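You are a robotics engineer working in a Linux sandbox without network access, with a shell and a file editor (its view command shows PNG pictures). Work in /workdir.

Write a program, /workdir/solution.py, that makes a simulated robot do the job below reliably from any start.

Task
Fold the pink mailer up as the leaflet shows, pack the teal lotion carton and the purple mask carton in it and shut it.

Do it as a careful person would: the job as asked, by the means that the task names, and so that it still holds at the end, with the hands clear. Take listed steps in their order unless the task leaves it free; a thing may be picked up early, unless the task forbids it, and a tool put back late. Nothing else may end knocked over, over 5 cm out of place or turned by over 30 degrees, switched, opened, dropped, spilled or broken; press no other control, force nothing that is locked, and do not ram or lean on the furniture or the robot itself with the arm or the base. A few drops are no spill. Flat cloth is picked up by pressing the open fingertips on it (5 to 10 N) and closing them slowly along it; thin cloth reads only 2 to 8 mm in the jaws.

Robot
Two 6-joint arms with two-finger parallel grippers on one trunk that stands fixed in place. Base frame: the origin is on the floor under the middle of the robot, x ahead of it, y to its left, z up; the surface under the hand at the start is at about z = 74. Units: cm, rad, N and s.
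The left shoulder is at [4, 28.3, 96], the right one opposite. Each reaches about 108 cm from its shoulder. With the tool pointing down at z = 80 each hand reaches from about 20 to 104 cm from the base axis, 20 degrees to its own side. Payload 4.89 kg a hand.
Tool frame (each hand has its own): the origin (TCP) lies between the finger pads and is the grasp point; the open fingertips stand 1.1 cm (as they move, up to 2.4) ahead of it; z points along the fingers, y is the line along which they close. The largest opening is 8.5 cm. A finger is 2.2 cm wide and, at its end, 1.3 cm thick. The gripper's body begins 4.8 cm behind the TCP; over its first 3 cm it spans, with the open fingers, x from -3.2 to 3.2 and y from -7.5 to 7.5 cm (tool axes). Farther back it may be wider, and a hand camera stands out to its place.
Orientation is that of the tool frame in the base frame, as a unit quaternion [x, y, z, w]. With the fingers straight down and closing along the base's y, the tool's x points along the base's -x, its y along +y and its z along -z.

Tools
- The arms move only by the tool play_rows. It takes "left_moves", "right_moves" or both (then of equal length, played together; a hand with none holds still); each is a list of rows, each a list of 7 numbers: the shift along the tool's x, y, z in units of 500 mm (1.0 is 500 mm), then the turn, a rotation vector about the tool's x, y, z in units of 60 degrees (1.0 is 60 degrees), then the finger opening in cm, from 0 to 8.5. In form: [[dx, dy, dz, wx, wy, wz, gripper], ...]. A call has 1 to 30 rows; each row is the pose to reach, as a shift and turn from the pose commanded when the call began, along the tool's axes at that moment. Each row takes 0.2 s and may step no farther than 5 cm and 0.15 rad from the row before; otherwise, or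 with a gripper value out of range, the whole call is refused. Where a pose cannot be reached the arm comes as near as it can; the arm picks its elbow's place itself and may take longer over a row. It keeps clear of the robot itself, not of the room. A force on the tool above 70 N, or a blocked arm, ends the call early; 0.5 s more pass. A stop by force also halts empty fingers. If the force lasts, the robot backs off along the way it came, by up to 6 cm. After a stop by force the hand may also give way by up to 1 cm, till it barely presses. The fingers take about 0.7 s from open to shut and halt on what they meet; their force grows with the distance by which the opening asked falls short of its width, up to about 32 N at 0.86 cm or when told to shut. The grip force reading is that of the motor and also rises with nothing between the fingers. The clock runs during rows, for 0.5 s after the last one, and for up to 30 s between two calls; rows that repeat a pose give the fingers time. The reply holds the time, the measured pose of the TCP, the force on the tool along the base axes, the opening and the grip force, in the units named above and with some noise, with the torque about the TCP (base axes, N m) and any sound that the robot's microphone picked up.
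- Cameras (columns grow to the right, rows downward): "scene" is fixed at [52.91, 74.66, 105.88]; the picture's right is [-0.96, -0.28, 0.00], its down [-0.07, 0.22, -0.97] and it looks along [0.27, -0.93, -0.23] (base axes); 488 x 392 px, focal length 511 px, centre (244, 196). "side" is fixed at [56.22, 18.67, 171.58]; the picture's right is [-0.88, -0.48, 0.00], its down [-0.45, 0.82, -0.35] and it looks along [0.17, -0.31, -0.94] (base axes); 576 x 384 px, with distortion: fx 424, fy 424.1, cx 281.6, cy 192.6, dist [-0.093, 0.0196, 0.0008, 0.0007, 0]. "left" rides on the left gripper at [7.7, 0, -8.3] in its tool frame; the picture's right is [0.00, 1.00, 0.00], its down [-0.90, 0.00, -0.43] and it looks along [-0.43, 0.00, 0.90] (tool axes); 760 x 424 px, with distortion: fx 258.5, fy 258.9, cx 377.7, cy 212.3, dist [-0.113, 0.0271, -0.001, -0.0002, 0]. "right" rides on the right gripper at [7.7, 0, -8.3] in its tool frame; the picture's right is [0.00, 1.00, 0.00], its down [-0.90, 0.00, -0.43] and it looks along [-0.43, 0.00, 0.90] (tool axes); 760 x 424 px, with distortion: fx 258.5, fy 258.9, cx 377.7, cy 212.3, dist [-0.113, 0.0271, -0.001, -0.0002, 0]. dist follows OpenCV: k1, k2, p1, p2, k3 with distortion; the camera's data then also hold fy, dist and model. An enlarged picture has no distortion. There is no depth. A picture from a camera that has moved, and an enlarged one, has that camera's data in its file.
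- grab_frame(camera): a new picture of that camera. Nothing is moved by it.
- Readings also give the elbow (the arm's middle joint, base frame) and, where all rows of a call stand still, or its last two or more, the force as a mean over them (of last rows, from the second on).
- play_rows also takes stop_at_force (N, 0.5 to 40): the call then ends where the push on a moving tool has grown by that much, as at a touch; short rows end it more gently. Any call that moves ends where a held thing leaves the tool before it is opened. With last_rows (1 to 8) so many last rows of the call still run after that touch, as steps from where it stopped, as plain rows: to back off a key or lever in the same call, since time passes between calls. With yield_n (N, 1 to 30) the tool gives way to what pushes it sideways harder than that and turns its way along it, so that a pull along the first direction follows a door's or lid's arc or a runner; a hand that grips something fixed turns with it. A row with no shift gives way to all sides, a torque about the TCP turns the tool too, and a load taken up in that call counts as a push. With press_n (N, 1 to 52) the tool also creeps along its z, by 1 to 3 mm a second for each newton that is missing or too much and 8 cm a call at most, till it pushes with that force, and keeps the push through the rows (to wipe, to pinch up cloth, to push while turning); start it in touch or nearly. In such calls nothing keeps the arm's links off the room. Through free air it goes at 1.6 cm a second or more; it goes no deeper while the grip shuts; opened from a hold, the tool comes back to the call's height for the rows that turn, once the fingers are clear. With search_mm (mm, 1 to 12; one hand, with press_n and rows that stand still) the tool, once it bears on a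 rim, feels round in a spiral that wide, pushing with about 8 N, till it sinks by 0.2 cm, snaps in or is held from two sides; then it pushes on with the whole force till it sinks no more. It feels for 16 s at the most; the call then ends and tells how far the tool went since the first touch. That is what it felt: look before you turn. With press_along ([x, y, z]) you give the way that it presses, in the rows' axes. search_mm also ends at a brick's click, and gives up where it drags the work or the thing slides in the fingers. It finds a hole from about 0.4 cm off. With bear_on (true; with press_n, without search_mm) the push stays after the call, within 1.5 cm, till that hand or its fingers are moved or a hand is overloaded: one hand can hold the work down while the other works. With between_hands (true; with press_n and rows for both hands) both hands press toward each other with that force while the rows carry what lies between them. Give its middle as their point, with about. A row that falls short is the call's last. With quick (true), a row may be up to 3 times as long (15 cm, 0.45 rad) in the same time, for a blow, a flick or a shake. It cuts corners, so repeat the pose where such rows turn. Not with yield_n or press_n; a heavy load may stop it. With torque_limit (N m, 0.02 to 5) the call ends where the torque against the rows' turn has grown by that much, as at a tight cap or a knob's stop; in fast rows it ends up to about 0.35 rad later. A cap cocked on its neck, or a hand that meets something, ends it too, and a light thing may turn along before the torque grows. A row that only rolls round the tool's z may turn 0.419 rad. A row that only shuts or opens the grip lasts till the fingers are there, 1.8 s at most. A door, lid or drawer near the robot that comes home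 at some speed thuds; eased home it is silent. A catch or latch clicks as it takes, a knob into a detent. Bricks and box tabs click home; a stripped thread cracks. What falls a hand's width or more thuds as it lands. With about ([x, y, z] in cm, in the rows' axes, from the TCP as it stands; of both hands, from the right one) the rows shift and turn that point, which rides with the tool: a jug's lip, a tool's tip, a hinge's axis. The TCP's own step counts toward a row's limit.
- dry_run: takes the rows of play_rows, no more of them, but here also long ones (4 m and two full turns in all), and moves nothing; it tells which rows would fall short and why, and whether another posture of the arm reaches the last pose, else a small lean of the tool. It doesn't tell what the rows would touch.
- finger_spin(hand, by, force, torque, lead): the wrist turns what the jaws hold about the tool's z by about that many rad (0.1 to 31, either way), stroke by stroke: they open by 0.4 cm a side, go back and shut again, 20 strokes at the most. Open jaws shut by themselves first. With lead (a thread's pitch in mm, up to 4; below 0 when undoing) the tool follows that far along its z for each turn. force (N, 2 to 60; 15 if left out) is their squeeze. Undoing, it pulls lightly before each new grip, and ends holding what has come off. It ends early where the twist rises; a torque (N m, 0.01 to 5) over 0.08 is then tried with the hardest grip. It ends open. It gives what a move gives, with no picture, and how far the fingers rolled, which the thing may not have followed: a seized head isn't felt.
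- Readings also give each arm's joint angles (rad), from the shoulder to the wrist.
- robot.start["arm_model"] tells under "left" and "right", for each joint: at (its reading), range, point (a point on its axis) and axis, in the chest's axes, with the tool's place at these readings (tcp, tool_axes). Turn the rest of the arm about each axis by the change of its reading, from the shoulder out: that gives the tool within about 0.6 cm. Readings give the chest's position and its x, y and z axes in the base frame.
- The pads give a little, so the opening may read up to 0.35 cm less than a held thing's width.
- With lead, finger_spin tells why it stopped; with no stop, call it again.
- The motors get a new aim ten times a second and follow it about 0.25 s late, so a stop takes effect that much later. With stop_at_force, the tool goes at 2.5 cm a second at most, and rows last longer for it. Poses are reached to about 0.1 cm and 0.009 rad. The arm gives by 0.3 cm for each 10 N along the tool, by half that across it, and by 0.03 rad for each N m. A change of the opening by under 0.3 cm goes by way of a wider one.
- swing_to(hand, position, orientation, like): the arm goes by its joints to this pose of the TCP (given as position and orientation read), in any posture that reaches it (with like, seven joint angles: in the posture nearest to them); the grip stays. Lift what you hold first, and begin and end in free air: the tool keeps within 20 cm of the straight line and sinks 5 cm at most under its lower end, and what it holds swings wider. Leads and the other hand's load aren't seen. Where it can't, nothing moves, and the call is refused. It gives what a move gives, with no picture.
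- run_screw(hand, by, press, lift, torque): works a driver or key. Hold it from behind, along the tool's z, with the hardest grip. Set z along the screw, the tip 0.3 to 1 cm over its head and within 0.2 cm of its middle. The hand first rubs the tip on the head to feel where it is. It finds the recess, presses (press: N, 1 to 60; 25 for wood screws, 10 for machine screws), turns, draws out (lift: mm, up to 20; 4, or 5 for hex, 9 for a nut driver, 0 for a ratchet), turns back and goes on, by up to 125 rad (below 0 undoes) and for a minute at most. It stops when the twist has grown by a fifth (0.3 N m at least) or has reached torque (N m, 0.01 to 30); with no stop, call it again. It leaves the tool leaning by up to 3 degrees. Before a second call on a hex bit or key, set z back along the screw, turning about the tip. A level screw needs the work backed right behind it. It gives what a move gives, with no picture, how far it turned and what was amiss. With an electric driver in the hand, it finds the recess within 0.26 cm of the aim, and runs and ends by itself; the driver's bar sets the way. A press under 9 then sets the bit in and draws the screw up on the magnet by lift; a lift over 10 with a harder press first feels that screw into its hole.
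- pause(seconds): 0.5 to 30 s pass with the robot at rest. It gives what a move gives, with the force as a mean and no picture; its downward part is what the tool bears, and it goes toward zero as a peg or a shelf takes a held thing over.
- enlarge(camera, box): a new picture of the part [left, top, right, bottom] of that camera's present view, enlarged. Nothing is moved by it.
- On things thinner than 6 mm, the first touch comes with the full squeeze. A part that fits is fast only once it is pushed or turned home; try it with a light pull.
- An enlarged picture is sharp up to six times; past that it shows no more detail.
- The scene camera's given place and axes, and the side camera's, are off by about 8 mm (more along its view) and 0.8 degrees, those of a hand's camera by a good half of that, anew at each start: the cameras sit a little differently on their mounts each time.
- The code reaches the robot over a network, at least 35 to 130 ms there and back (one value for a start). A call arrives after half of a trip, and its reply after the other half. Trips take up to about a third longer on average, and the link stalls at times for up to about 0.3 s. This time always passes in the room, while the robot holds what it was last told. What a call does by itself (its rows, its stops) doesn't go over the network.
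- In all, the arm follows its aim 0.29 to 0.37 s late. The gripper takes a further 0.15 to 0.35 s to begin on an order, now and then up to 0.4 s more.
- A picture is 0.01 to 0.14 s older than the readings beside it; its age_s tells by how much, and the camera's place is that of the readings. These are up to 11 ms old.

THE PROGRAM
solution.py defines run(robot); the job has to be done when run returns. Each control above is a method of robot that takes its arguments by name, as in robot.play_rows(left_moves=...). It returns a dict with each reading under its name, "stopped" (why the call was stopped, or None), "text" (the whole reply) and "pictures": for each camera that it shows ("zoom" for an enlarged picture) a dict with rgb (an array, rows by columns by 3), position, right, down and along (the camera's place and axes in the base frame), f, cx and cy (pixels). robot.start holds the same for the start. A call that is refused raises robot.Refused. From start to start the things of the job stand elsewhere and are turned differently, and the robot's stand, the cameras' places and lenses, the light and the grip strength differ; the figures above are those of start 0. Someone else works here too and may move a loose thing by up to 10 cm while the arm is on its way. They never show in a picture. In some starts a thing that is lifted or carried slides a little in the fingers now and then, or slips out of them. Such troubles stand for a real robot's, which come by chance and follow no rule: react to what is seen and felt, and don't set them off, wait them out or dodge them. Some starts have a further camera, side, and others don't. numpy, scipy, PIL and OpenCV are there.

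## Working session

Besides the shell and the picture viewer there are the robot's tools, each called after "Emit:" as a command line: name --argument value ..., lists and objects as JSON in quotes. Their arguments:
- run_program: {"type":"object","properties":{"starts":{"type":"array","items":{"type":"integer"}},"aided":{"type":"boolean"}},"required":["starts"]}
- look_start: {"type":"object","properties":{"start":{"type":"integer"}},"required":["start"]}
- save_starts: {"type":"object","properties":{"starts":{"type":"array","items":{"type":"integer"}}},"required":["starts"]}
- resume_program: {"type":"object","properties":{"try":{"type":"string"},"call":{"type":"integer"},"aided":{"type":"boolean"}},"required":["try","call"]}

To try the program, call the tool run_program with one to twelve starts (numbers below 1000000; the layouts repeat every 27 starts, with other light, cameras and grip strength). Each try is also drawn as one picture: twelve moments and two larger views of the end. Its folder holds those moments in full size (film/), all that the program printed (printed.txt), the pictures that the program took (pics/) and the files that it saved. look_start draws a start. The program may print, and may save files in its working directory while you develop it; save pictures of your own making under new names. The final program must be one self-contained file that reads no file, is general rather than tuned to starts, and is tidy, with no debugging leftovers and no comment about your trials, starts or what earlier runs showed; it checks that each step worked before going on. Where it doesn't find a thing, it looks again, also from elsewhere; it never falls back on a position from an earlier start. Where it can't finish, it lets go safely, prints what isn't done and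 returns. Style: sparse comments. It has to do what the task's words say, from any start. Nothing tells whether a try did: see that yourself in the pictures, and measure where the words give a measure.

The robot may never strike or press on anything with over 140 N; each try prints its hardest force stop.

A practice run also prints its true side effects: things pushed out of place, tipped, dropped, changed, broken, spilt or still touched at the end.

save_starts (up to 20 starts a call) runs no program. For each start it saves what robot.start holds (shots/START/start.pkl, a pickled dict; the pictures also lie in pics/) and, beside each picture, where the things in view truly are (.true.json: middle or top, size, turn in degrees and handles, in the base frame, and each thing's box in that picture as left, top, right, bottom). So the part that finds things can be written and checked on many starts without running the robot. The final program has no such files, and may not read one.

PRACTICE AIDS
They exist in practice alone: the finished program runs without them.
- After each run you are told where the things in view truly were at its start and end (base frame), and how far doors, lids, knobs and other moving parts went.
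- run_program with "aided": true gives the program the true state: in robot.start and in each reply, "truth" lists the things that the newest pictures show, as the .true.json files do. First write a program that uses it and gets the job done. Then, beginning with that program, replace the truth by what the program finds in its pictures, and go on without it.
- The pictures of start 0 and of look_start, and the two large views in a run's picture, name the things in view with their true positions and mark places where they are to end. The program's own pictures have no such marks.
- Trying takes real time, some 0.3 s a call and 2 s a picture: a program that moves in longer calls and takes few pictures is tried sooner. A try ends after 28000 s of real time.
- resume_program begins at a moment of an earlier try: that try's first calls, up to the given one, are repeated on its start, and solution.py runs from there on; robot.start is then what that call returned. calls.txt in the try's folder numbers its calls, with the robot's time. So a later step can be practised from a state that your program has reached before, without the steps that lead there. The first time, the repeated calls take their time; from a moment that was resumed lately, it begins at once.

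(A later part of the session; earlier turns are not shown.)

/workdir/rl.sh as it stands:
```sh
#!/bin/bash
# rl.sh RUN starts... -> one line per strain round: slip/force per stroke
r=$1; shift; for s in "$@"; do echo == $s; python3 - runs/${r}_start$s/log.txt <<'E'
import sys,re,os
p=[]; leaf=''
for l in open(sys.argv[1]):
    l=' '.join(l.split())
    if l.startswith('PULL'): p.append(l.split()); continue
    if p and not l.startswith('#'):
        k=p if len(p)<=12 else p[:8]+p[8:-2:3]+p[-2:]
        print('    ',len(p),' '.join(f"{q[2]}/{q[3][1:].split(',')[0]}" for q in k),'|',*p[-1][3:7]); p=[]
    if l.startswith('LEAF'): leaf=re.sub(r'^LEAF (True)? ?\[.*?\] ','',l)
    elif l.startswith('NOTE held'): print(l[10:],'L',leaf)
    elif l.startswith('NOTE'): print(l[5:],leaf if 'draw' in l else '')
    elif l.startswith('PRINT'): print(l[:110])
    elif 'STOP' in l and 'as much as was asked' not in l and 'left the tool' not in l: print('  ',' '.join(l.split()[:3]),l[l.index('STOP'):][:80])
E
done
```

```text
truly, at the end (base frame, cm): pink mailer middle [77.0, -2.4, 74.1], turned -91.0 degrees; teal lotion carton middle [77.1, -2.1, 75.2], turned -2.0 degrees; pink mailer inside top [77.4, -2.4, 74.3], turned -91.0 degrees; purple mask carton middle [76.9, -2.7, 77.0], turned -91.0 degrees; pink mailer right wall top middle [76.9, -10.9, 80.2], turned to 93.9 degrees (shut 90.0, open 0.0); pink mailer left wall top middle [77.2, 6.1, 80.2], turned to 93.8 degrees (shut 90.0, open 0.0); pink mailer right front ear middle [74.1, -10.8, 77.0], turned to 89.5 degrees (shut 90.0, open 0.0); pink mailer right outer wall middle [76.9, -11.2, 77.2], turned to 89.6 degrees (shut 90.0, open 0.0); pink mailer left front ear middle [74.3, 6.2, 77.0], turned to 89.5 degrees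 (shut 90.0, open 0.0); pink mailer right inner wall middle [76.9, -10.5, 77.2], turned to 85.4 degrees (shut 90.0, open 0.0); pink mailer right lid wing middle [77.2, -9.7, 77.8], turned to 100.6 degrees (shut 90.0, open 0.0); pink mailer left outer wall middle [77.2, 6.5, 77.2], turned to 89.6 degrees (shut 90.0, open 0.0); pink mailer left inner wall middle [77.2, 5.8, 77.2], turned to 85.5 degrees (shut 90.0, open 0.0); pink mailer left lid wing middle [77.5, 5.0, 77.8], turned to 99.3 degrees (shut 90.0, open 0.0); pink mailer right back ear middle [79.8, -10.9, 77.1], turned to 89.4 degrees (shut 90.0, open 0.0); pink mailer left back ear middle [80.1, 6.1, 77.1], turned to 89.4 degrees (shut 90.0, open 0.0)
truly, parts that move: pink mailer tuck flap turns from 90 (shut) to 0 (open) degrees: -0 at the start, -1.1 to 112.6 on the way, 86.1 at the end; pink mailer left lid wing turns from 90 (shut) to 0 (open) degrees: 0 at the start, 0 to 170.6 on the way, 99.3 at the end; pink mailer lid turns from 90 (shut) to 0 (open) degrees: -0 at the start, -5.1 to 93.3 on the way, 93.3 at the end; pink mailer right inner wall turns from 90 (shut) to 0 (open) degrees: -0 at the start, -0 to 108.6 on the way, 85.4 at the end; pink mailer left back ear turns from 90 (shut) to 0 (open) degrees: 0 at the start, -27.8 to 152.4 on the way, 89.4 at the end; pink mailer right wall top turns from 90 (shut) to 0 (open) degrees: -0 at the start, -0.2 to 98.3 on the way, 93.9 at the end; pink mailer back wall turns from 90 (shut) to 0 (open) degrees: -0 at the start, -0 to 148 on the way, 89.3 at the end; pink mailer right back ear turns from 90 (shut) to 0 (open) degrees: 0 at the start, -27.8 to 152.7 on the way, 89.4 at the end
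The mailer is folded, packed and shut.

start 229: the program ran to its end; ended at 1243 s after 631 calls; force stops 6, the hardest at 70 N; side effects: none; picture: runs/073_start229/film.png
truly, at the start (base frame, cm): pink mailer middle [77.7, 0.2, 74.2], turned -127.0 degrees; teal lotion carton middle [69.3, 29.1, 74.9], turned -63.0 degrees; pink mailer inside top [78.0, -0.1, 74.4], turned -127.0 degrees; purple mask carton middle [77.3, -27.7, 74.9], turned -30.0 degrees; pink mailer left front ear middle [77.8, 13.6, 74.2], turned to -0.0 degrees (shut 90.0, open 0.0); pink mailer front wall middle [71.2, 5.1, 74.2], turned to 0.0 degrees (shut 90.0, open 0.0); tint tray middle [67.5, -69.0, 76.6], turned -90.0 degrees; teal colour bowl middle [65.3, -43.0, 76.6], turned 20.0 degrees; pink mailer left outer wall middle [84.9, 9.6, 74.2], turned to -0.6 degrees (shut 90.0, open 0.0); pink mailer left wall top middle [86.9, 12.3, 74.2], turned to 0.2 degrees (shut 90.0, open 0.0); pink mailer left inner wall middle [88.9, 15.0, 74.2], turned to 0.4 degrees (shut 90.0, open 0.0); clamp bar middle [73.0, 54.8, 75.4], turned 0.0 degrees; pink mailer right front ear middle [64.7, -3.5, 74.2], turned to 0.2 degrees (shut 90.0, open 0.0); clamp bar middle [73.0, 59.0, 75.4], turned 0.0 degrees; pink mailer left back ear middle [90.6, 3.8, 74.3], turned to -0.0 degrees (shut 90.0, open 0.0); bar rest middle [73.0, 59.0, 74.5], turned 0.0 degrees
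truly, at the end (base frame, cm): pink mailer middle [63.5, -3.5, 74.2], turned -137.0 degrees; teal lotion carton middle [69.3, 29.1, 74.9], turned -63.0 degrees; pink mailer inside top [63.8, -3.8, 74.3], turned -137.0 degrees; purple mask carton middle [76.8, -29.6, 74.9], turned -18.0 degrees; pink mailer right inner wall middle [50.0, -16.3, 74.2], turned to 0.1 degrees (shut 90.0, open 0.0); pink mailer right wall top middle [52.4, -14.0, 74.2], turned to 0.1 degrees (shut 90.0, open 0.0); pink mailer right back ear middle [61.3, -16.7, 74.2], turned to 1.0 degrees (shut 90.0, open 0.0); pink mailer right outer wall middle [54.9, -11.7, 74.2], turned to 0.4 degrees (shut 90.0, open 0.0); pink mailer right lid wing middle [67.5, -22.1, 74.2], turned to 1.1 degrees (shut 90.0, open 0.0); pink mailer right front ear middle [51.1, -6.0, 76.6], turned to 0.1 degrees (shut 90.0, open 0.0); teal colour bowl middle [65.3, -43.0, 76.6], turned 20.0 degrees; pink mailer left front ear middle [66.8, 8.7, 76.7], turned to -0.0 degrees (shut 90.0, open 0.0); pink mailer back wall middle [69.2, -9.5, 74.2], turned to 0.1 degrees (shut 90.0, open 0.0); pink mailer lid middle [74.7, -15.3, 74.2], turned to -0.0 degrees (shut 90.0, open 0.0); pink mailer front wall middle [58.9, 1.4, 76.8], turned to 58.3 degrees (shut 90.0, open 0.0); pink mailer tuck flap middle [79.9, -20.9, 74.3], turned to 3.0 degrees (shut 90.0, open 0.0)
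truly, parts that move: pink mailer left front ear turns from 90 (shut) to 0 (open) degrees: -0 at the start, -0.2 to -0 on the way, -0 at the end; pink mailer front wall turns from 90 (shut) to 0 (open) degrees: 0 at the start, 0 to 100.5 on the way, 58.3 at the end; pink mailer left outer wall turns from 90 (shut) to 0 (open) degrees: -0.6 at the start, -1.1 to 0.6 on the way, 0.1 at the end; pink mailer left wall top turns from 90 (shut) to 0 (open) degrees: 0.2 at the start, -0.2 to 0.8 on the way, 0.1 at the end; pink mailer left inner wall turns from 90 (shut) to 0 (open) degrees: 0.4 at the start, 0.1 to 0.4 on the way, 0.1 at the end; pink mailer right front ear turns from 90 (shut) to 0 (open) degrees: 0.2 at the start, 0.1 to 0.4 on the way, 0.1 at the end; pink mailer left back ear turns from 90 (shut) to 0 (open) degrees: -0 at the start, -0.2 to 0.2 on the way, 0 at the end; pink mailer right inner wall turns from 90 (shut) to 0 (open) degrees: 0.1 at the start, -0.1 to 0.2 on the way, 0.1 at the end
Stopped: the blank is stuck fast in the leaflet's stand. Not done: fold the back wall up, fold the front wall up, fold the right ears in, fold the left ears in, lock the left side wall, lock the right side wall, pack the teal lotion carton, pack the purple mask carton, fold the right wing in, fold the left wing in, shut the lid.

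start 233: the program ran to its end; ended at 1211 s after 698 calls; force stops 1, the hardest at 76 N; side effects: lay leaflet was pushed out of place; lay bowl pink was pushed out of place; picture: runs/073_start233/film.png
truly, at the start (base frame, cm): pink mailer middle [79.0, 14.4, 74.3], turned -81.0 degrees; teal lotion carton middle [70.0, 39.8, 74.9], turned -93.0 degrees; pink mailer inside top [79.4, 14.5, 74.4], turned -81.0 degrees; purple mask carton middle [67.3, -12.7, 74.9], turned -46.0 degrees; pink mailer left front ear middle [69.4, 23.8, 74.3], turned to -0.0 degrees (shut 90.0, open 0.0); pink mailer left inner wall middle [76.1, 32.8, 74.3], turned to -0.0 degrees (shut 90.0, open 0.0); pink mailer left wall top middle [76.6, 29.5, 74.3], turned to -0.1 degrees (shut 90.0, open 0.0); pink mailer left outer wall middle [77.1, 26.2, 74.3], turned to -0.4 degrees (shut 90.0, open 0.0); pink mailer right front ear middle [72.6, 2.5, 74.2], turned to 0.1 degrees (shut 90.0, open 0.0); teal colour bowl middle [70.3, -38.0, 76.6], turned 20.0 degrees; pink mailer front wall middle [70.9, 13.1, 74.2], turned to 0.0 degrees (shut 90.0, open 0.0); pink mailer right inner wall middle [81.8, -4.0, 74.2], turned to -0.0 degrees (shut 90.0, open 0.0); pink mailer right wall top middle [81.3, -0.7, 74.2], turned to -0.0 degrees (shut 90.0, open 0.0); pink mailer left back ear middle [85.3, 26.2, 74.4], turned to -0.0 degrees (shut 90.0, open 0.0); pink mailer right outer wall middle [80.8, 2.6, 74.2], turned to -0.0 degrees (shut 90.0, open 0.0); clamp bar middle [78.0, 59.8, 75.4], turned 0.0 degrees
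truly, at the end (base frame, cm): pink mailer middle [72.0, 5.6, 74.2], turned -88.0 degrees; teal lotion carton middle [70.0, 43.9, 74.9], turned -180.0 degrees; pink mailer inside top [72.4, 5.6, 74.4], turned -88.0 degrees; purple mask carton middle [67.1, -28.4, 74.9], turned 1.0 degrees; pink mailer right front ear middle [65.9, -5.4, 76.8], turned to 0.1 degrees (shut 90.0, open 0.0); pink mailer left front ear middle [65.0, 16.1, 76.7], turned to 0.5 degrees (shut 90.0, open 0.0); pink mailer right inner wall middle [72.8, -13.0, 74.4], turned to 0.1 degrees (shut 90.0, open 0.0); teal colour bowl middle [70.2, -39.4, 76.6], turned 19.0 degrees; pink mailer left inner wall middle [71.3, 24.1, 74.2], turned to 0.0 degrees (shut 90.0, open 0.0); pink mailer right wall top middle [72.7, -9.7, 74.4], turned to -0.0 degrees (shut 90.0, open 0.0); pink mailer left wall top middle [71.4, 20.8, 74.2], turned to 0.1 degrees (shut 90.0, open 0.0); pink mailer right outer wall middle [72.5, -6.3, 74.4], turned to 0.1 degrees (shut 90.0, open 0.0); pink mailer left outer wall middle [71.6, 17.5, 74.2], turned to 0.6 degrees (shut 90.0, open 0.0); pink mailer front wall middle [65.4, 5.3, 76.8], turned to 59.7 degrees (shut 90.0, open 0.0); pink mailer right back ear middle [80.5, -4.8, 74.3], turned to 0.3 degrees (shut 90.0, open 0.0); pink mailer left back ear middle [79.7, 16.6, 74.2], turned to 0.9 degrees (shut 90.0, open 0.0)
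truly, parts that move: pink mailer left front ear turns from 90 (shut) to 0 (open) degrees: -0 at the start, -0 to 2.1 on the way, 0.5 at the end; pink mailer left inner wall turns from 90 (shut) to 0 (open) degrees: -0 at the start, -0.1 to 0.1 on the way, 0 at the end; pink mailer left wall top turns from 90 (shut) to 0 (open) degrees: -0.1 at the start, -0.1 to 0.1 on the way, 0.1 at the end; pink mailer left outer wall turns from 90 (shut) to 0 (open) degrees: -0.4 at the start, -1.2 to 1.3 on the way, 0.6 at the end; pink mailer right front ear turns from 90 (shut) to 0 (open) degrees: 0.1 at the start, 0.1 to 0.4 on the way, 0.1 at the end; pink mailer front wall turns from 90 (shut) to 0 (open) degrees: 0 at the start, 0 to 104.7 on the way, 59.7 at the end; pink mailer right inner wall turns from 90 (shut) to 0 (open) degrees: -0 at the start, -0 to 0.5 on the way, 0.1 at the end; pink mailer right wall top turns from 90 (shut) to 0 (open) degrees: -0 at the start, -0 to 0.3 on the way, -0 at the end
Stopped: could not put the leaflet back. Not done: fold the back wall up, fold the front wall up, fold the right ears in, fold the left ears in, lock the left side wall, lock the right side wall, pack the teal lotion carton, pack the purple mask carton, fold the right wing in, fold the left wing in, shut the lid.

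start 236: the program ran to its end; ended at 772 s after 336 calls; force stops 0; side effects: none; picture: runs/073_start236/film.png
truly, at the start (base frame, cm): pink mailer middle [72.9, -6.3, 74.1], turned 40.0 degrees; teal lotion carton middle [89.2, 32.9, 74.9], turned -125.0 degrees; pink mailer inside top [72.6, -6.0, 74.3], turned 40.0 degrees; purple mask carton middle [87.5, -29.4, 74.9], turned -108.0 degrees; pink mailer right lid wing middle [69.9, 12.5, 74.1], turned to 0.0 degrees (shut 90.0, open 0.0); pink mailer tuck flap middle [57.4, 11.9, 74.1], turned to -0.0 degrees (shut 90.0, open 0.0); pink mailer right back ear middle [75.8, 6.8, 74.1], turned to 0.0 degrees (shut 90.0, open 0.0); pink mailer lid middle [62.3, 6.1, 74.1], turned to -0.0 degrees (shut 90.0, open 0.0); pink mailer left inner wall middle [58.7, -18.4, 74.1], turned to -0.0 degrees (shut 90.0, open 0.0); teal colour bowl middle [70.3, -43.0, 76.6], turned 20.0 degrees; pink mailer left wall top middle [61.2, -16.2, 74.1], turned to -0.0 degrees (shut 90.0, open 0.0); pink mailer back wall middle [67.5, 0.0, 74.1], turned to -0.0 degrees (shut 90.0, open 0.0); pink mailer left front ear middle [69.9, -19.4, 74.1], turned to -0.0 degrees (shut 90.0, open 0.0); pink mailer right inner wall middle [87.0, 5.8, 74.1], turned to -0.0 degrees (shut 90.0, open 0.0); pink mailer left outer wall middle [63.8, -14.0, 74.1], turned to -0.0 degrees (shut 90.0, open 0.0); pink mailer right wall top middle [84.5, 3.6, 74.1], turned to -0.0 degrees (shut 90.0, open 0.0)
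truly, at the end (base frame, cm): pink mailer middle [67.5, 2.1, 74.1], turned -90.0 degrees; teal lotion carton middle [67.7, 2.3, 75.2], turned 179.0 degrees; pink mailer inside top [67.9, 2.1, 74.3], turned -90.0 degrees; purple mask carton middle [67.5, 1.7, 77.0], turned -92.0 degrees; pink mailer right wall top middle [67.4, -6.4, 80.2], turned to 94.0 degrees (shut 90.0, open 0.0); pink mailer left wall top middle [67.5, 10.6, 80.2], turned to 93.8 degrees (shut 90.0, open 0.0); pink mailer left front ear middle [64.6, 10.6, 77.1], turned to 89.4 degrees (shut 90.0, open 0.0); pink mailer right front ear middle [64.5, -6.4, 77.1], turned to 89.6 degrees (shut 90.0, open 0.0); pink mailer right outer wall middle [67.4, -6.8, 77.2], turned to 89.6 degrees (shut 90.0, open 0.0); pink mailer left outer wall middle [67.5, 10.9, 77.2], turned to 89.6 degrees (shut 90.0, open 0.0); pink mailer right inner wall middle [67.4, -6.1, 77.2], turned to 85.3 degrees (shut 90.0, open 0.0); pink mailer left inner wall middle [67.5, 10.2, 77.2], turned to 85.5 degrees (shut 90.0, open 0.0); pink mailer right lid wing middle [67.5, -5.4, 77.8], turned to 96.5 degrees (shut 90.0, open 0.0); pink mailer left lid wing middle [67.7, 9.5, 77.8], turned to 96.0 degrees (shut 90.0, open 0.0); pink mailer right back ear middle [70.2, -6.5, 77.0], turned to 89.5 degrees (shut 90.0, open 0.0); pink mailer left back ear middle [70.4, 10.6, 77.0], turned to 89.5 degrees (shut 90.0, open 0.0)
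truly, parts that move: pink mailer right lid wing turns from 90 (shut) to 0 (open) degrees: 0 at the start, 0 to 167.5 on the way, 96.5 at the end; pink mailer tuck flap turns from 90 (shut) to 0 (open) degrees: -0 at the start, -0.6 to 113.9 on the way, 87.9 at the end; pink mailer right back ear turns from 90 (shut) to 0 (open) degrees: 0 at the start, -27.8 to 152.1 on the way, 89.5 at the end; pink mailer lid turns from 90 (shut) to 0 (open) degrees: -0 at the start, -4.7 to 91.6 on the way, 91.6 at the end; pink mailer left inner wall turns from 90 (shut) to 0 (open) degrees: -0 at the start, -0 to 102.5 on the way, 85.5 at the end; pink mailer left wall top turns from 90 (shut) to 0 (open) degrees: -0 at the start, -0.2 to 98.5 on the way, 93.8 at the end; pink mailer back wall turns from 90 (shut) to 0 (open) degrees: -0 at the start, -0 to 148.2 on the way, 91 at the end; pink mailer left front ear turns from 90 (shut) to 0 (open) degrees: -0 at the start, -27 to 157.2 on the way, 89.4 at the end
The mailer is folded, packed and shut.

start 183: the program ran to its end; ended at 1060 s after 527 calls; force stops 0; side effects: none; picture: runs/073_start183/film.png
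truly, at the start (base frame, cm): pink mailer middle [79.9, -11.4, 74.2], turned -42.0 degrees; teal lotion carton middle [74.8, 21.8, 74.9], turned 128.0 degrees; pink mailer inside top [80.2, -11.1, 74.4], turned -42.0 degrees; purple mask carton middle [84.3, -35.9, 74.9], turned 76.0 degrees; teal colour bowl middle [70.3, -53.0, 76.6], turned 20.0 degrees; pink mailer front wall middle [74.5, -17.5, 74.1], turned to 0.7 degrees (shut 90.0, open 0.0); pink mailer left inner wall middle [66.0, 0.9, 74.2], turned to 0.1 degrees (shut 90.0, open 0.0); pink mailer left front ear middle [66.5, -10.3, 74.2], turned to 0.2 degrees (shut 90.0, open 0.0); pink mailer right front ear middle [82.6, -24.6, 74.2], turned to 0.3 degrees (shut 90.0, open 0.0); pink mailer left wall top middle [68.5, -1.3, 74.2], turned to 0.0 degrees (shut 90.0, open 0.0); pink mailer left outer wall middle [71.0, -3.5, 74.2], turned to 0.0 degrees (shut 90.0, open 0.0); pink mailer left back ear middle [77.2, 1.7, 74.3], turned to -0.0 degrees (shut 90.0, open 0.0); pink colour bowl middle [87.3, -54.0, 76.6], turned -20.0 degrees; pink mailer right outer wall middle [88.8, -19.3, 74.2], turned to -0.1 degrees (shut 90.0, open 0.0); pink mailer left lid wing middle [83.3, 7.3, 74.2], turned to -0.0 degrees (shut 90.0, open 0.0); pink mailer right wall top middle [91.3, -21.6, 74.2], turned to 0.4 degrees (shut 90.0, open 0.0)
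truly, at the end (base frame, cm): pink mailer middle [66.8, -0.1, 74.1], turned -90.0 degrees; teal lotion carton middle [66.9, -0.1, 75.2], turned 179.0 degrees; pink mailer inside top [67.2, -0.1, 74.3], turned -90.0 degrees; purple mask carton middle [66.5, -0.2, 77.0], turned 90.0 degrees; pink mailer right wall top middle [66.7, -8.6, 80.3], turned to 86.0 degrees (shut 90.0, open 0.0); pink mailer left wall top middle [66.8, 8.4, 80.2], turned to 94.5 degrees (shut 90.0, open 0.0); pink mailer right front ear middle [63.7, -8.6, 77.2], turned to 89.4 degrees (shut 90.0, open 0.0); pink mailer left front ear middle [63.7, 8.4, 77.2], turned to 89.5 degrees (shut 90.0, open 0.0); pink mailer right outer wall middle [66.7, -9.0, 77.2], turned to 89.6 degrees (shut 90.0, open 0.0); pink mailer left outer wall middle [66.8, 8.8, 77.2], turned to 89.6 degrees (shut 90.0, open 0.0); pink mailer right inner wall middle [66.7, -8.2, 77.3], turned to 93.3 degrees (shut 90.0, open 0.0); pink mailer right lid wing middle [66.9, -7.5, 77.8], turned to 97.1 degrees (shut 90.0, open 0.0); pink mailer left inner wall middle [66.8, 8.0, 77.2], turned to 84.8 degrees (shut 90.0, open 0.0); pink mailer left lid wing middle [66.9, 7.3, 77.8], turned to 97.5 degrees (shut 90.0, open 0.0); pink mailer right back ear middle [69.6, -8.6, 77.0], turned to 89.5 degrees (shut 90.0, open 0.0); pink mailer left back ear middle [69.6, 8.4, 77.0], turned to 89.5 degrees (shut 90.0, open 0.0)
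truly, parts that move: pink mailer front wall turns from 90 (shut) to 0 (open) degrees: 0.7 at the start, -2.5 to 147.6 on the way, 86.7 at the end; pink mailer left inner wall turns from 90 (shut) to 0 (open) degrees: 0.1 at the start, -0.2 to 100.7 on the way, 84.8 at the end; pink mailer left front ear turns from 90 (shut) to 0 (open) degrees: 0.2 at the start, -28 to 158.2 on the way, 89.5 at the end; pink mailer right front ear turns from 90 (shut) to 0 (open) degrees: 0.3 at the start, -26.4 to 161.8 on the way, 89.4 at the end; pink mailer left wall top turns from 90 (shut) to 0 (open) degrees: 0 at the start, -0.2 to 97.2 on the way, 94.5 at the end; pink mailer left outer wall turns from 90 (shut) to 0 (open) degrees: 0 at the start, -1 to 90.5 on the way, 89.6 at the end; pink mailer left back ear turns from 90 (shut) to 0 (open) degrees: -0 at the start, -24.9 to 155.2 on the way, 89.5 at the end; pink mailer right outer wall turns from 90 (shut) to 0 (open) degrees: -0.1 at the start, -1.8 to 90.6 on the way, 89.6 at the end
The mailer is folded, packed and shut.

start 238: the program ran to its end; ended at 262 s after 150 calls; force stops 0; side effects: none; picture: runs/073_start238/film.png
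truly, at the start (base frame, cm): pink mailer middle [75.1, 1.2, 74.2], turned -69.0 degrees; teal lotion carton middle [72.1, 31.4, 74.9], turned 124.0 degrees; pink mailer inside top [75.5, 1.4, 74.4], turned -69.0 degrees; purple mask carton middle [84.4, -27.0, 74.9], turned 89.0 degrees; pink mailer left inner wall middle [68.6, 18.6, 74.2], turned to -0.0 degrees (shut 90.0, open 0.0); pink mailer left wall top middle [69.7, 15.6, 74.2], turned to 0.0 degrees (shut 90.0, open 0.0); pink mailer left outer wall middle [70.9, 12.4, 74.1], turned to 0.7 degrees (shut 90.0, open 0.0); clamp bar middle [73.0, 44.8, 75.4], turned 0.0 degrees; pink mailer left back ear middle [78.8, 14.1, 74.2], turned to 0.9 degrees (shut 90.0, open 0.0); pink mailer left front ear middle [63.8, 8.5, 74.2], turned to 0.7 degrees (shut 90.0, open 0.0); clamp bar middle [73.0, 49.0, 75.4], turned 0.0 degrees; pink mailer left lid wing middle [86.8, 16.2, 74.2], turned to -0.0 degrees (shut 90.0, open 0.0); bar rest middle [73.0, 49.0, 74.5], turned 0.0 degrees; clamp bar middle [73.0, 53.2, 75.4], turned 0.0 degrees; teal colour bowl middle [65.3, -53.0, 76.6], turned 20.0 degrees; pink mailer back wall middle [82.8, 4.1, 74.2], turned to -0.0 degrees (shut 90.0, open 0.0)
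truly, at the end (base frame, cm): pink mailer middle [82.8, 3.8, 74.2], turned -64.0 degrees; teal lotion carton middle [72.1, 31.4, 74.9], turned 124.0 degrees; pink mailer inside top [83.2, 4.0, 74.4], turned -64.0 degrees; purple mask carton middle [79.5, -34.0, 74.9], turned 2.0 degrees; pink mailer left inner wall middle [74.8, 20.6, 74.2], turned to 0.1 degrees (shut 90.0, open 0.0); clamp bar middle [73.0, 44.8, 75.4], turned 0.0 degrees; teal colour bowl middle [65.3, -53.0, 76.6], turned 20.0 degrees; pink mailer left front ear middle [71.0, 10.1, 75.0], turned to 0.8 degrees (shut 90.0, open 0.0); pink mailer left wall top middle [76.2, 17.6, 74.2], turned to 0.2 degrees (shut 90.0, open 0.0); clamp bar middle [73.0, 49.0, 75.4], turned 0.0 degrees; bar rest middle [73.0, 49.0, 74.5], turned 0.0 degrees; pink mailer left outer wall middle [77.7, 14.5, 74.1], turned to 0.7 degrees (shut 90.0, open 0.0); clamp bar middle [73.0, 53.2, 75.4], turned 0.0 degrees
truly, parts that move: pink mailer left inner wall turns from 90 (shut) to 0 (open) degrees: -0 at the start, -0 to 0.7 on the way, 0.1 at the end; pink mailer left wall top turns from 90 (shut) to 0 (open) degrees: 0 at the start, -0.7 to 0.9 on the way, 0.2 at the end; pink mailer left outer wall turns from 90 (shut) to 0 (open) degrees: 0.7 at the start, -0.5 to 1.1 on the way, 0.7 at the end; pink mailer left back ear turns from 90 (shut) to 0 (open) degrees: 0.9 at the start, 0.5 to 1.2 on the way, 1.1 at the end; pink mailer left front ear turns from 90 (shut) to 0 (open) degrees: 0.7 at the start, 0.2 to 1.2 on the way, 0.8 at the end; pink mailer left lid wing turns from 90 (shut) to 0 (open) degrees: -0 at the start, -0 to 0.4 on the way, 0.4 at the end; pink mailer back wall turns from 90 (shut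) to 0 (open) degrees: -0 at the start, -0.8 to 5.4 on the way, -0 at the end; pink mailer right front ear turns from 90 (shut) to 0 (open) degrees: -0 at the start, -0 to 1 on the way, 0.5 at the end
free the blank from the leaflet: the card is not between the fingers
free the blank from the leaflet: the card is not between the fingers
free the blank from the leaflet: the blank has crept back onto the table
free the blank from the leaflet: a move was stopped: out of reach
free the blank from the leaflet: the card is not between the fingers
Stopped: could not free the blank from the leaflet. Not done: fold the back wall up, fold the front wall up, fold the right ears in, fold the left ears in, lock the left side wall, lock the right side wall, pack the teal lotion carton, pack the purple mask carton, fold the right wing in, fold the left wing in, shut the lid.

start 239: the program ran to its end; ended at 1078 s after 512 calls; force stops 1, the hardest at 70 N; side effects: none; picture: runs/073_start239/film.png
truly, at the start (base frame, cm): pink mailer middle [80.5, 20.6, 74.3], turned -137.0 degrees; teal lotion carton middle [70.3, 46.1, 74.9], turned 68.0 degrees; pink mailer inside top [80.8, 20.3, 74.5], turned -137.0 degrees; purple mask carton middle [67.7, -4.5, 74.9], turned -128.0 degrees; clamp bar middle [73.0, 54.8, 75.4], turned 0.0 degrees; clamp bar middle [73.0, 59.0, 75.4], turned 0.0 degrees; bar rest middle [73.0, 59.0, 74.5], turned 0.0 degrees; clamp bar middle [73.0, 63.2, 75.4], turned 0.0 degrees; pink mailer right inner wall middle [66.8, 8.0, 74.2], turned to 0.1 degrees (shut 90.0, open 0.0); pink mailer right wall top middle [69.2, 10.2, 74.2], turned to 0.1 degrees (shut 90.0, open 0.0); pink mailer right outer wall middle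 [71.7, 12.5, 74.2], turned to 1.0 degrees (shut 90.0, open 0.0); pink mailer front wall middle [75.0, 26.6, 74.3], turned to 0.0 degrees (shut 90.0, open 0.0); pink mailer right back ear middle [78.0, 7.3, 74.2], turned to 1.2 degrees (shut 90.0, open 0.0); pink mailer right front ear middle [67.1, 19.2, 74.2], turned to 1.1 degrees (shut 90.0, open 0.0); pink mailer left front ear middle [82.9, 33.8, 74.5], turned to -0.0 degrees (shut 90.0, open 0.0); pink mailer right lid wing middle [84.2, 1.9, 74.2], turned to 0.7 degrees (shut 90.0, open 0.0)
truly, at the end (base frame, cm): pink mailer middle [62.7, 1.9, 74.1], turned -90.0 degrees; teal lotion carton middle [62.7, 2.1, 75.2], turned 1.0 degrees; pink mailer inside top [63.1, 1.9, 74.3], turned -90.0 degrees; purple mask carton middle [62.7, 1.6, 77.0], turned -90.0 degrees; pink mailer right wall top middle [62.7, -6.7, 80.2], turned to 94.0 degrees (shut 90.0, open 0.0); pink mailer left wall top middle [62.7, 10.4, 80.2], turned to 94.0 degrees (shut 90.0, open 0.0); pink mailer right front ear middle [59.8, -6.7, 77.0], turned to 89.5 degrees (shut 90.0, open 0.0); pink mailer left front ear middle [59.8, 10.4, 77.0], turned to 89.5 degrees (shut 90.0, open 0.0); pink mailer right outer wall middle [62.7, -7.0, 77.2], turned to 89.6 degrees (shut 90.0, open 0.0); pink mailer left outer wall middle [62.7, 10.7, 77.2], turned to 89.6 degrees (shut 90.0, open 0.0); pink mailer right inner wall middle [62.7, -6.3, 77.2], turned to 85.3 degrees (shut 90.0, open 0.0); pink mailer left inner wall middle [62.7, 10.0, 77.2], turned to 85.3 degrees (shut 90.0, open 0.0); pink mailer right lid wing middle [63.0, -5.6, 77.8], turned to 97.1 degrees (shut 90.0, open 0.0); pink mailer left lid wing middle [62.9, 9.3, 77.8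], turned to 97.4 degrees (shut 90.0, open 0.0); pink mailer right back ear middle [65.6, -6.6, 77.1], turned to 89.5 degrees (shut 90.0, open 0.0); pink mailer left back ear middle [65.6, 10.4, 77.1], turned to 89.4 degrees (shut 90.0, open 0.0)
truly, parts that move: pink mailer right inner wall turns from 90 (shut) to 0 (open) degrees: 0.1 at the start, -0.1 to 99.5 on the way, 85.3 at the end; pink mailer right wall top turns from 90 (shut) to 0 (open) degrees: 0.1 at the start, -0.2 to 98.9 on the way, 94 at the end; pink mailer right outer wall turns from 90 (shut) to 0 (open) degrees: 1 at the start, -0.5 to 90.5 on the way, 89.6 at the end; pink mailer front wall turns from 90 (shut) to 0 (open) degrees: 0 at the start, -0.2 to 149 on the way, 90.9 at the end; pink mailer right back ear turns from 90 (shut) to 0 (open) degrees: 1.2 at the start, -34.9 to 156.2 on the way, 89.5 at the end; pink mailer right front ear turns from 90 (shut) to 0 (open) degrees: 1.1 at the start, -29.3 to 158.7 on the way, 89.5 at the end; pink mailer left front ear turns from 90 (shut) to 0 (open) degrees: -0 at the start, -29.3 to 159.7 on the way, 89.5 at the end; pink mailer right lid wing turns from 90 (shut) to 0 (open) degrees: 0.7 at the start, -1.3 to 170.7 on the way, 97.1 at the end
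The mailer is folded, packed and shut.
```

```bash
cd /workdir; ./rl.sh 073 238 233 229 | grep -v "^     [0-9]* " | cut -c1-150; for s in 216 221 222 223 225 228 236 183 239; do echo "$s drags $(grep -c ' drag:' runs/073_start$s/log.txt) put_in $(grep -c ' put_in:' runs/073_start$s/log.txt)"; done
```

```text
== 238
draw front 22.6 [0. 0.] [104.01 -3.08] -96.8 [-6.2 6.6]
draw front 12.3 [ 0.12 -0.21] [93.47 -2.23] -92.5 [-6.2 6.4]
PRINT free the blank from the leaflet: the card is not between the fingers
PRINT free the blank from the leaflet: the card is not between the fingers
draw front 22.1 [ 0.45 -0.03] [102.92 0.87] -90.2 [-5.2 5.3]
draw front 20.0 [0.65 0.01] [100.27 0.19] -91.3 [-4.7 4.9]
PRINT free the blank from the leaflet: the blank has crept back onto the table
draw front 13.6 [ 0.81 -0.14] [96.32 0.31] -89.5 [-3.8 1.8]
PRINT free the blank from the leaflet: a move was stopped: out of reach
PRINT free the blank from the leaflet: the card is not between the fingers
PRINT Stopped: could not free the blank from the leaflet. Not done: fold the back wall up, fold the front wall
== 233
draw front 13.2 [0. 0.] [95.07 -0.19] -103.0 [-14.5 7.7]
draw front -2.2 [ 0.04 -0.01] [82.72 2.73] -90.8 [-14.4 7.7]
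left t 103 [61. 17.] [-4. -0.2] skew -21 [ 3.7 24.2] str 56 L [86.29 4.26] -89.0 [-14.4 7.7]
soft 
left t 137 [53. 17.] [-4. -0.] skew -21 [ 3.7 24.3] str 56 L [77.73 1.99] -94.1 [-14.4 7.6]
hard 
left t 224 [52. 17.] [-4. 0.] skew -19 [ 4. 24.6] str 56 L [75.70 -0.53] -98.0 [-14.4 7.2]
regrip 
hard 
left t 326 [53. 16.] [-2.8 -0.1] skew -19 [ 4.3 25.2] str 51 L [75.91 -2.16] -102.8 [-14.3 6.6]
hard 
left t 424 [55. 17.] [-3. -0.1] skew -17 [ 5. 27.3] str 51 L [81.33 -1.04] -97.2 [-14.5 4.3]
hard 
left t 516 [50. 17.] [-5.3 -0.1] skew -17 [ 5.6 28.7] str 46 L [78.52 -4.01] -96.4 [-15.5 2.8]
regrip 
hard 
left t 604 [52. 15.] [-3.4 0. ] skew -16 [ 5.7 29. ] str 37 L [79.69 -5.20] -97.0 [-15.6 2.5]
hard 
left t 681 [53. 15.] [-4.3 -0.1] skew -19 [ 5.6 29.2] str 37 L [79.52 -7.08] -103.3 [-15.6 2.3]
hard 
left t 762 [54. 15.] [-6.6 -0.1] skew -17 [ 5.6 28.8] str 37 L [82.07 -8.18] -98.8 [-15.8 2.7]
regrip 
hard 
left t 853 [53. 12.] [-4.1 -0.2] skew -14 [ 4.9 29.2] str 37 L [81.48 -9.97] -96.6 [-16.7 2.6]
hard 
left t 938 [55. 12.] [-6.4 -0. ] skew -18 [ 5.6 29. ] str 37 L [82.71 -11.72] -100.2 [-16. 2.5]
regrip 
hard 
left t 1022 [56. 9.] [-4.9 -0.1] skew -10 [ 5. 28.9] str 37 L [84.82 -14.48] -93.4 [-16.8 2.8]
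hard 
   #621 t1062 strain:1130 STOP stopped in row 6 (left hand): the force on the tool passed its limit at 76 
left t 1068 [59. 9.] [-4.7 -0.4] skew -10 [ 5. 28.9] str 37 L [88.79 -14.20] -92.8 [-17. 2.8]
hard 
left t 1141 [56. 9.] [-7.6 -0.2] skew -12 [ 4.8 28.6] str 37 L [85.93 -15.48] -93.0 [-17.2 3.1]
PRINT Stopped: could not put the leaflet back. Not done: fold the back wall up, fold the front wall up, fold t
== 229
draw front 16.3 [0. 0.] [97.36 9.87] -89.7 [16.9 5.2]
draw front -0.9 [ 0.01 -0.01] [81.34 6.86] -98.5 [16.9 5.1]
left t 60 [56. -0.] [4.4 0. ] skew 35 [-5.9 24.8] str 56 L [83.51 6.37] -99.5 [16.8 5.7]
regrip 
soft 
left t 83 [57. 2.] [ 1.4 -0.2] skew 33 [-5.9 24.8] str 32 L [83.79 5.90] -102.3 [16.9 5.8]
hard 
left t 175 [57. 2.] [ 2.3 -0.2] skew 27 [-6. 25.3] str 30 L [86.80 6.13] -108.3 [17. 5.6]
hard 
left t 226 [57. 2.] [ 2.9 -0.2] skew 24 [-5.9 25.7] str 30 L [88.16 5.77] -111.1 [17.2 5.4]
hard 
   #136 t250 strain:1130 STOP stopped in row 3 (left hand): the force on the tool passed its limit at 70 
left t 256 [57. 2.] [ 3.1 -0.3] skew 20 [-4.9 27.2] str 30 L [90.33 6.56] -112.9 [18.8 4.5]
hard 
   #153 t272 strain:1130 STOP stopped in row 3 (left hand): the force on the tool passed its limit at 70 
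left t 278 [56. 2.] [ 1.9 -0.2] skew 19 [-5.1 27.7] str 30 L [88.54 6.02] -112.9 [19.1 4. ]
hard 
   #167 t292 strain:1130 STOP stopped in row 3 (left hand): the force on the tool passed its limit at 70 
left t 298 [56. 2.] [ 1.3 -0.2] skew 21 [-5. 27.7] str 30 L [87.70 5.15] -112.2 [18.7 4. ]
hard 
   #185 t321 strain:1130 STOP stopped in row 2 (left hand): the force on the tool passed its limit at 70 
left t 326 [56. 2.] [1.6 0. ] skew 20 [-4.9 27.1] str 30 L [87.09 3.96] -114.4 [17.5 4.6]
hard 
left t 422 [56. 2.] [1.5 0.1] skew 13 [-4.8 28.9] str 30 L [90.07 1.17] -122.0 [17.8 2.8]
regrip 
hard 
left t 525 [56. 1.] [ 3.4 -0.2] skew 12 [-5.2 30.2] str 30 L [93.28 -0.24] -124.5 [18.2 1.5]
hard 
left t 618 [56. 1.] [ 3.4 -0.2] skew 11 [-5.4 31.1] str 30 L [94.62 -0.56] -125.6 [18.7 0.6]
hard 
   #370 t702 strain:1150 STOP stopped in row 4 (left hand): the force on the tool passed its limit at 70 
left t 707 [56. 1.] [ 4.1 -2.1] skew 12 [-5.4 31.3] str 30 L [96.59 -0.63] -123.7 [19.1 0.3]
regrip 
hard 
   #414 t796 strain:1150 STOP stopped in row 6 (left hand): the force on the tool passed its limit at 70 
left t 801 [56. -0.] [ 3.3 -1.7] skew 9 [-5.4 31.1] str 30 L [96.62 -1.77] -126.5 [19.5 0.6]
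hard 
left t 886 [56. -0.] [ 3.4 -1.6] skew 12 [-5.4 31.1] str 30 L [96.16 -1.20] -124.2 [19.9 0.5]
hard 
left t 972 [56. -0.] [ 3.5 -1.6] skew 12 [-5.4 31.3] str 30 L [96.55 -0.86] -124.0 [20.5 0.3]
hard 
left t 1057 [56. -0.] [ 3.7 -1.6] skew 14 [-5.4 31.5] str 30 L [96.27 0.36] -121.1 [20.9 0.2]
hard 
left t 1142 [56. -0.] [ 3.7 -1.7] skew 12 [-5.6 30.8] str 30 L [96.63 -0.35] -124.5 [20.9 0.8]
hard 
left t 1230 [56. -0.] [ 3.8 -1.7] skew 12 [-5.8 29.9] str 30 L [96.36 -0.02] -125.4 [20.9 1.6]
PRINT Stopped: the blank is stuck fast in the leaflet's stand. Not done: fold the back wall up, fold the front
216 drags 1 put_in 14
221 drags 1 put_in 12
222 drags 1 put_in 14
223 drags 1 put_in 14
225 drags 1 put_in 14
228 drags 2 put_in 14
236 drags 1 put_in 14
183 drags 1 put_in 12
239 drags 1 put_in 12
```

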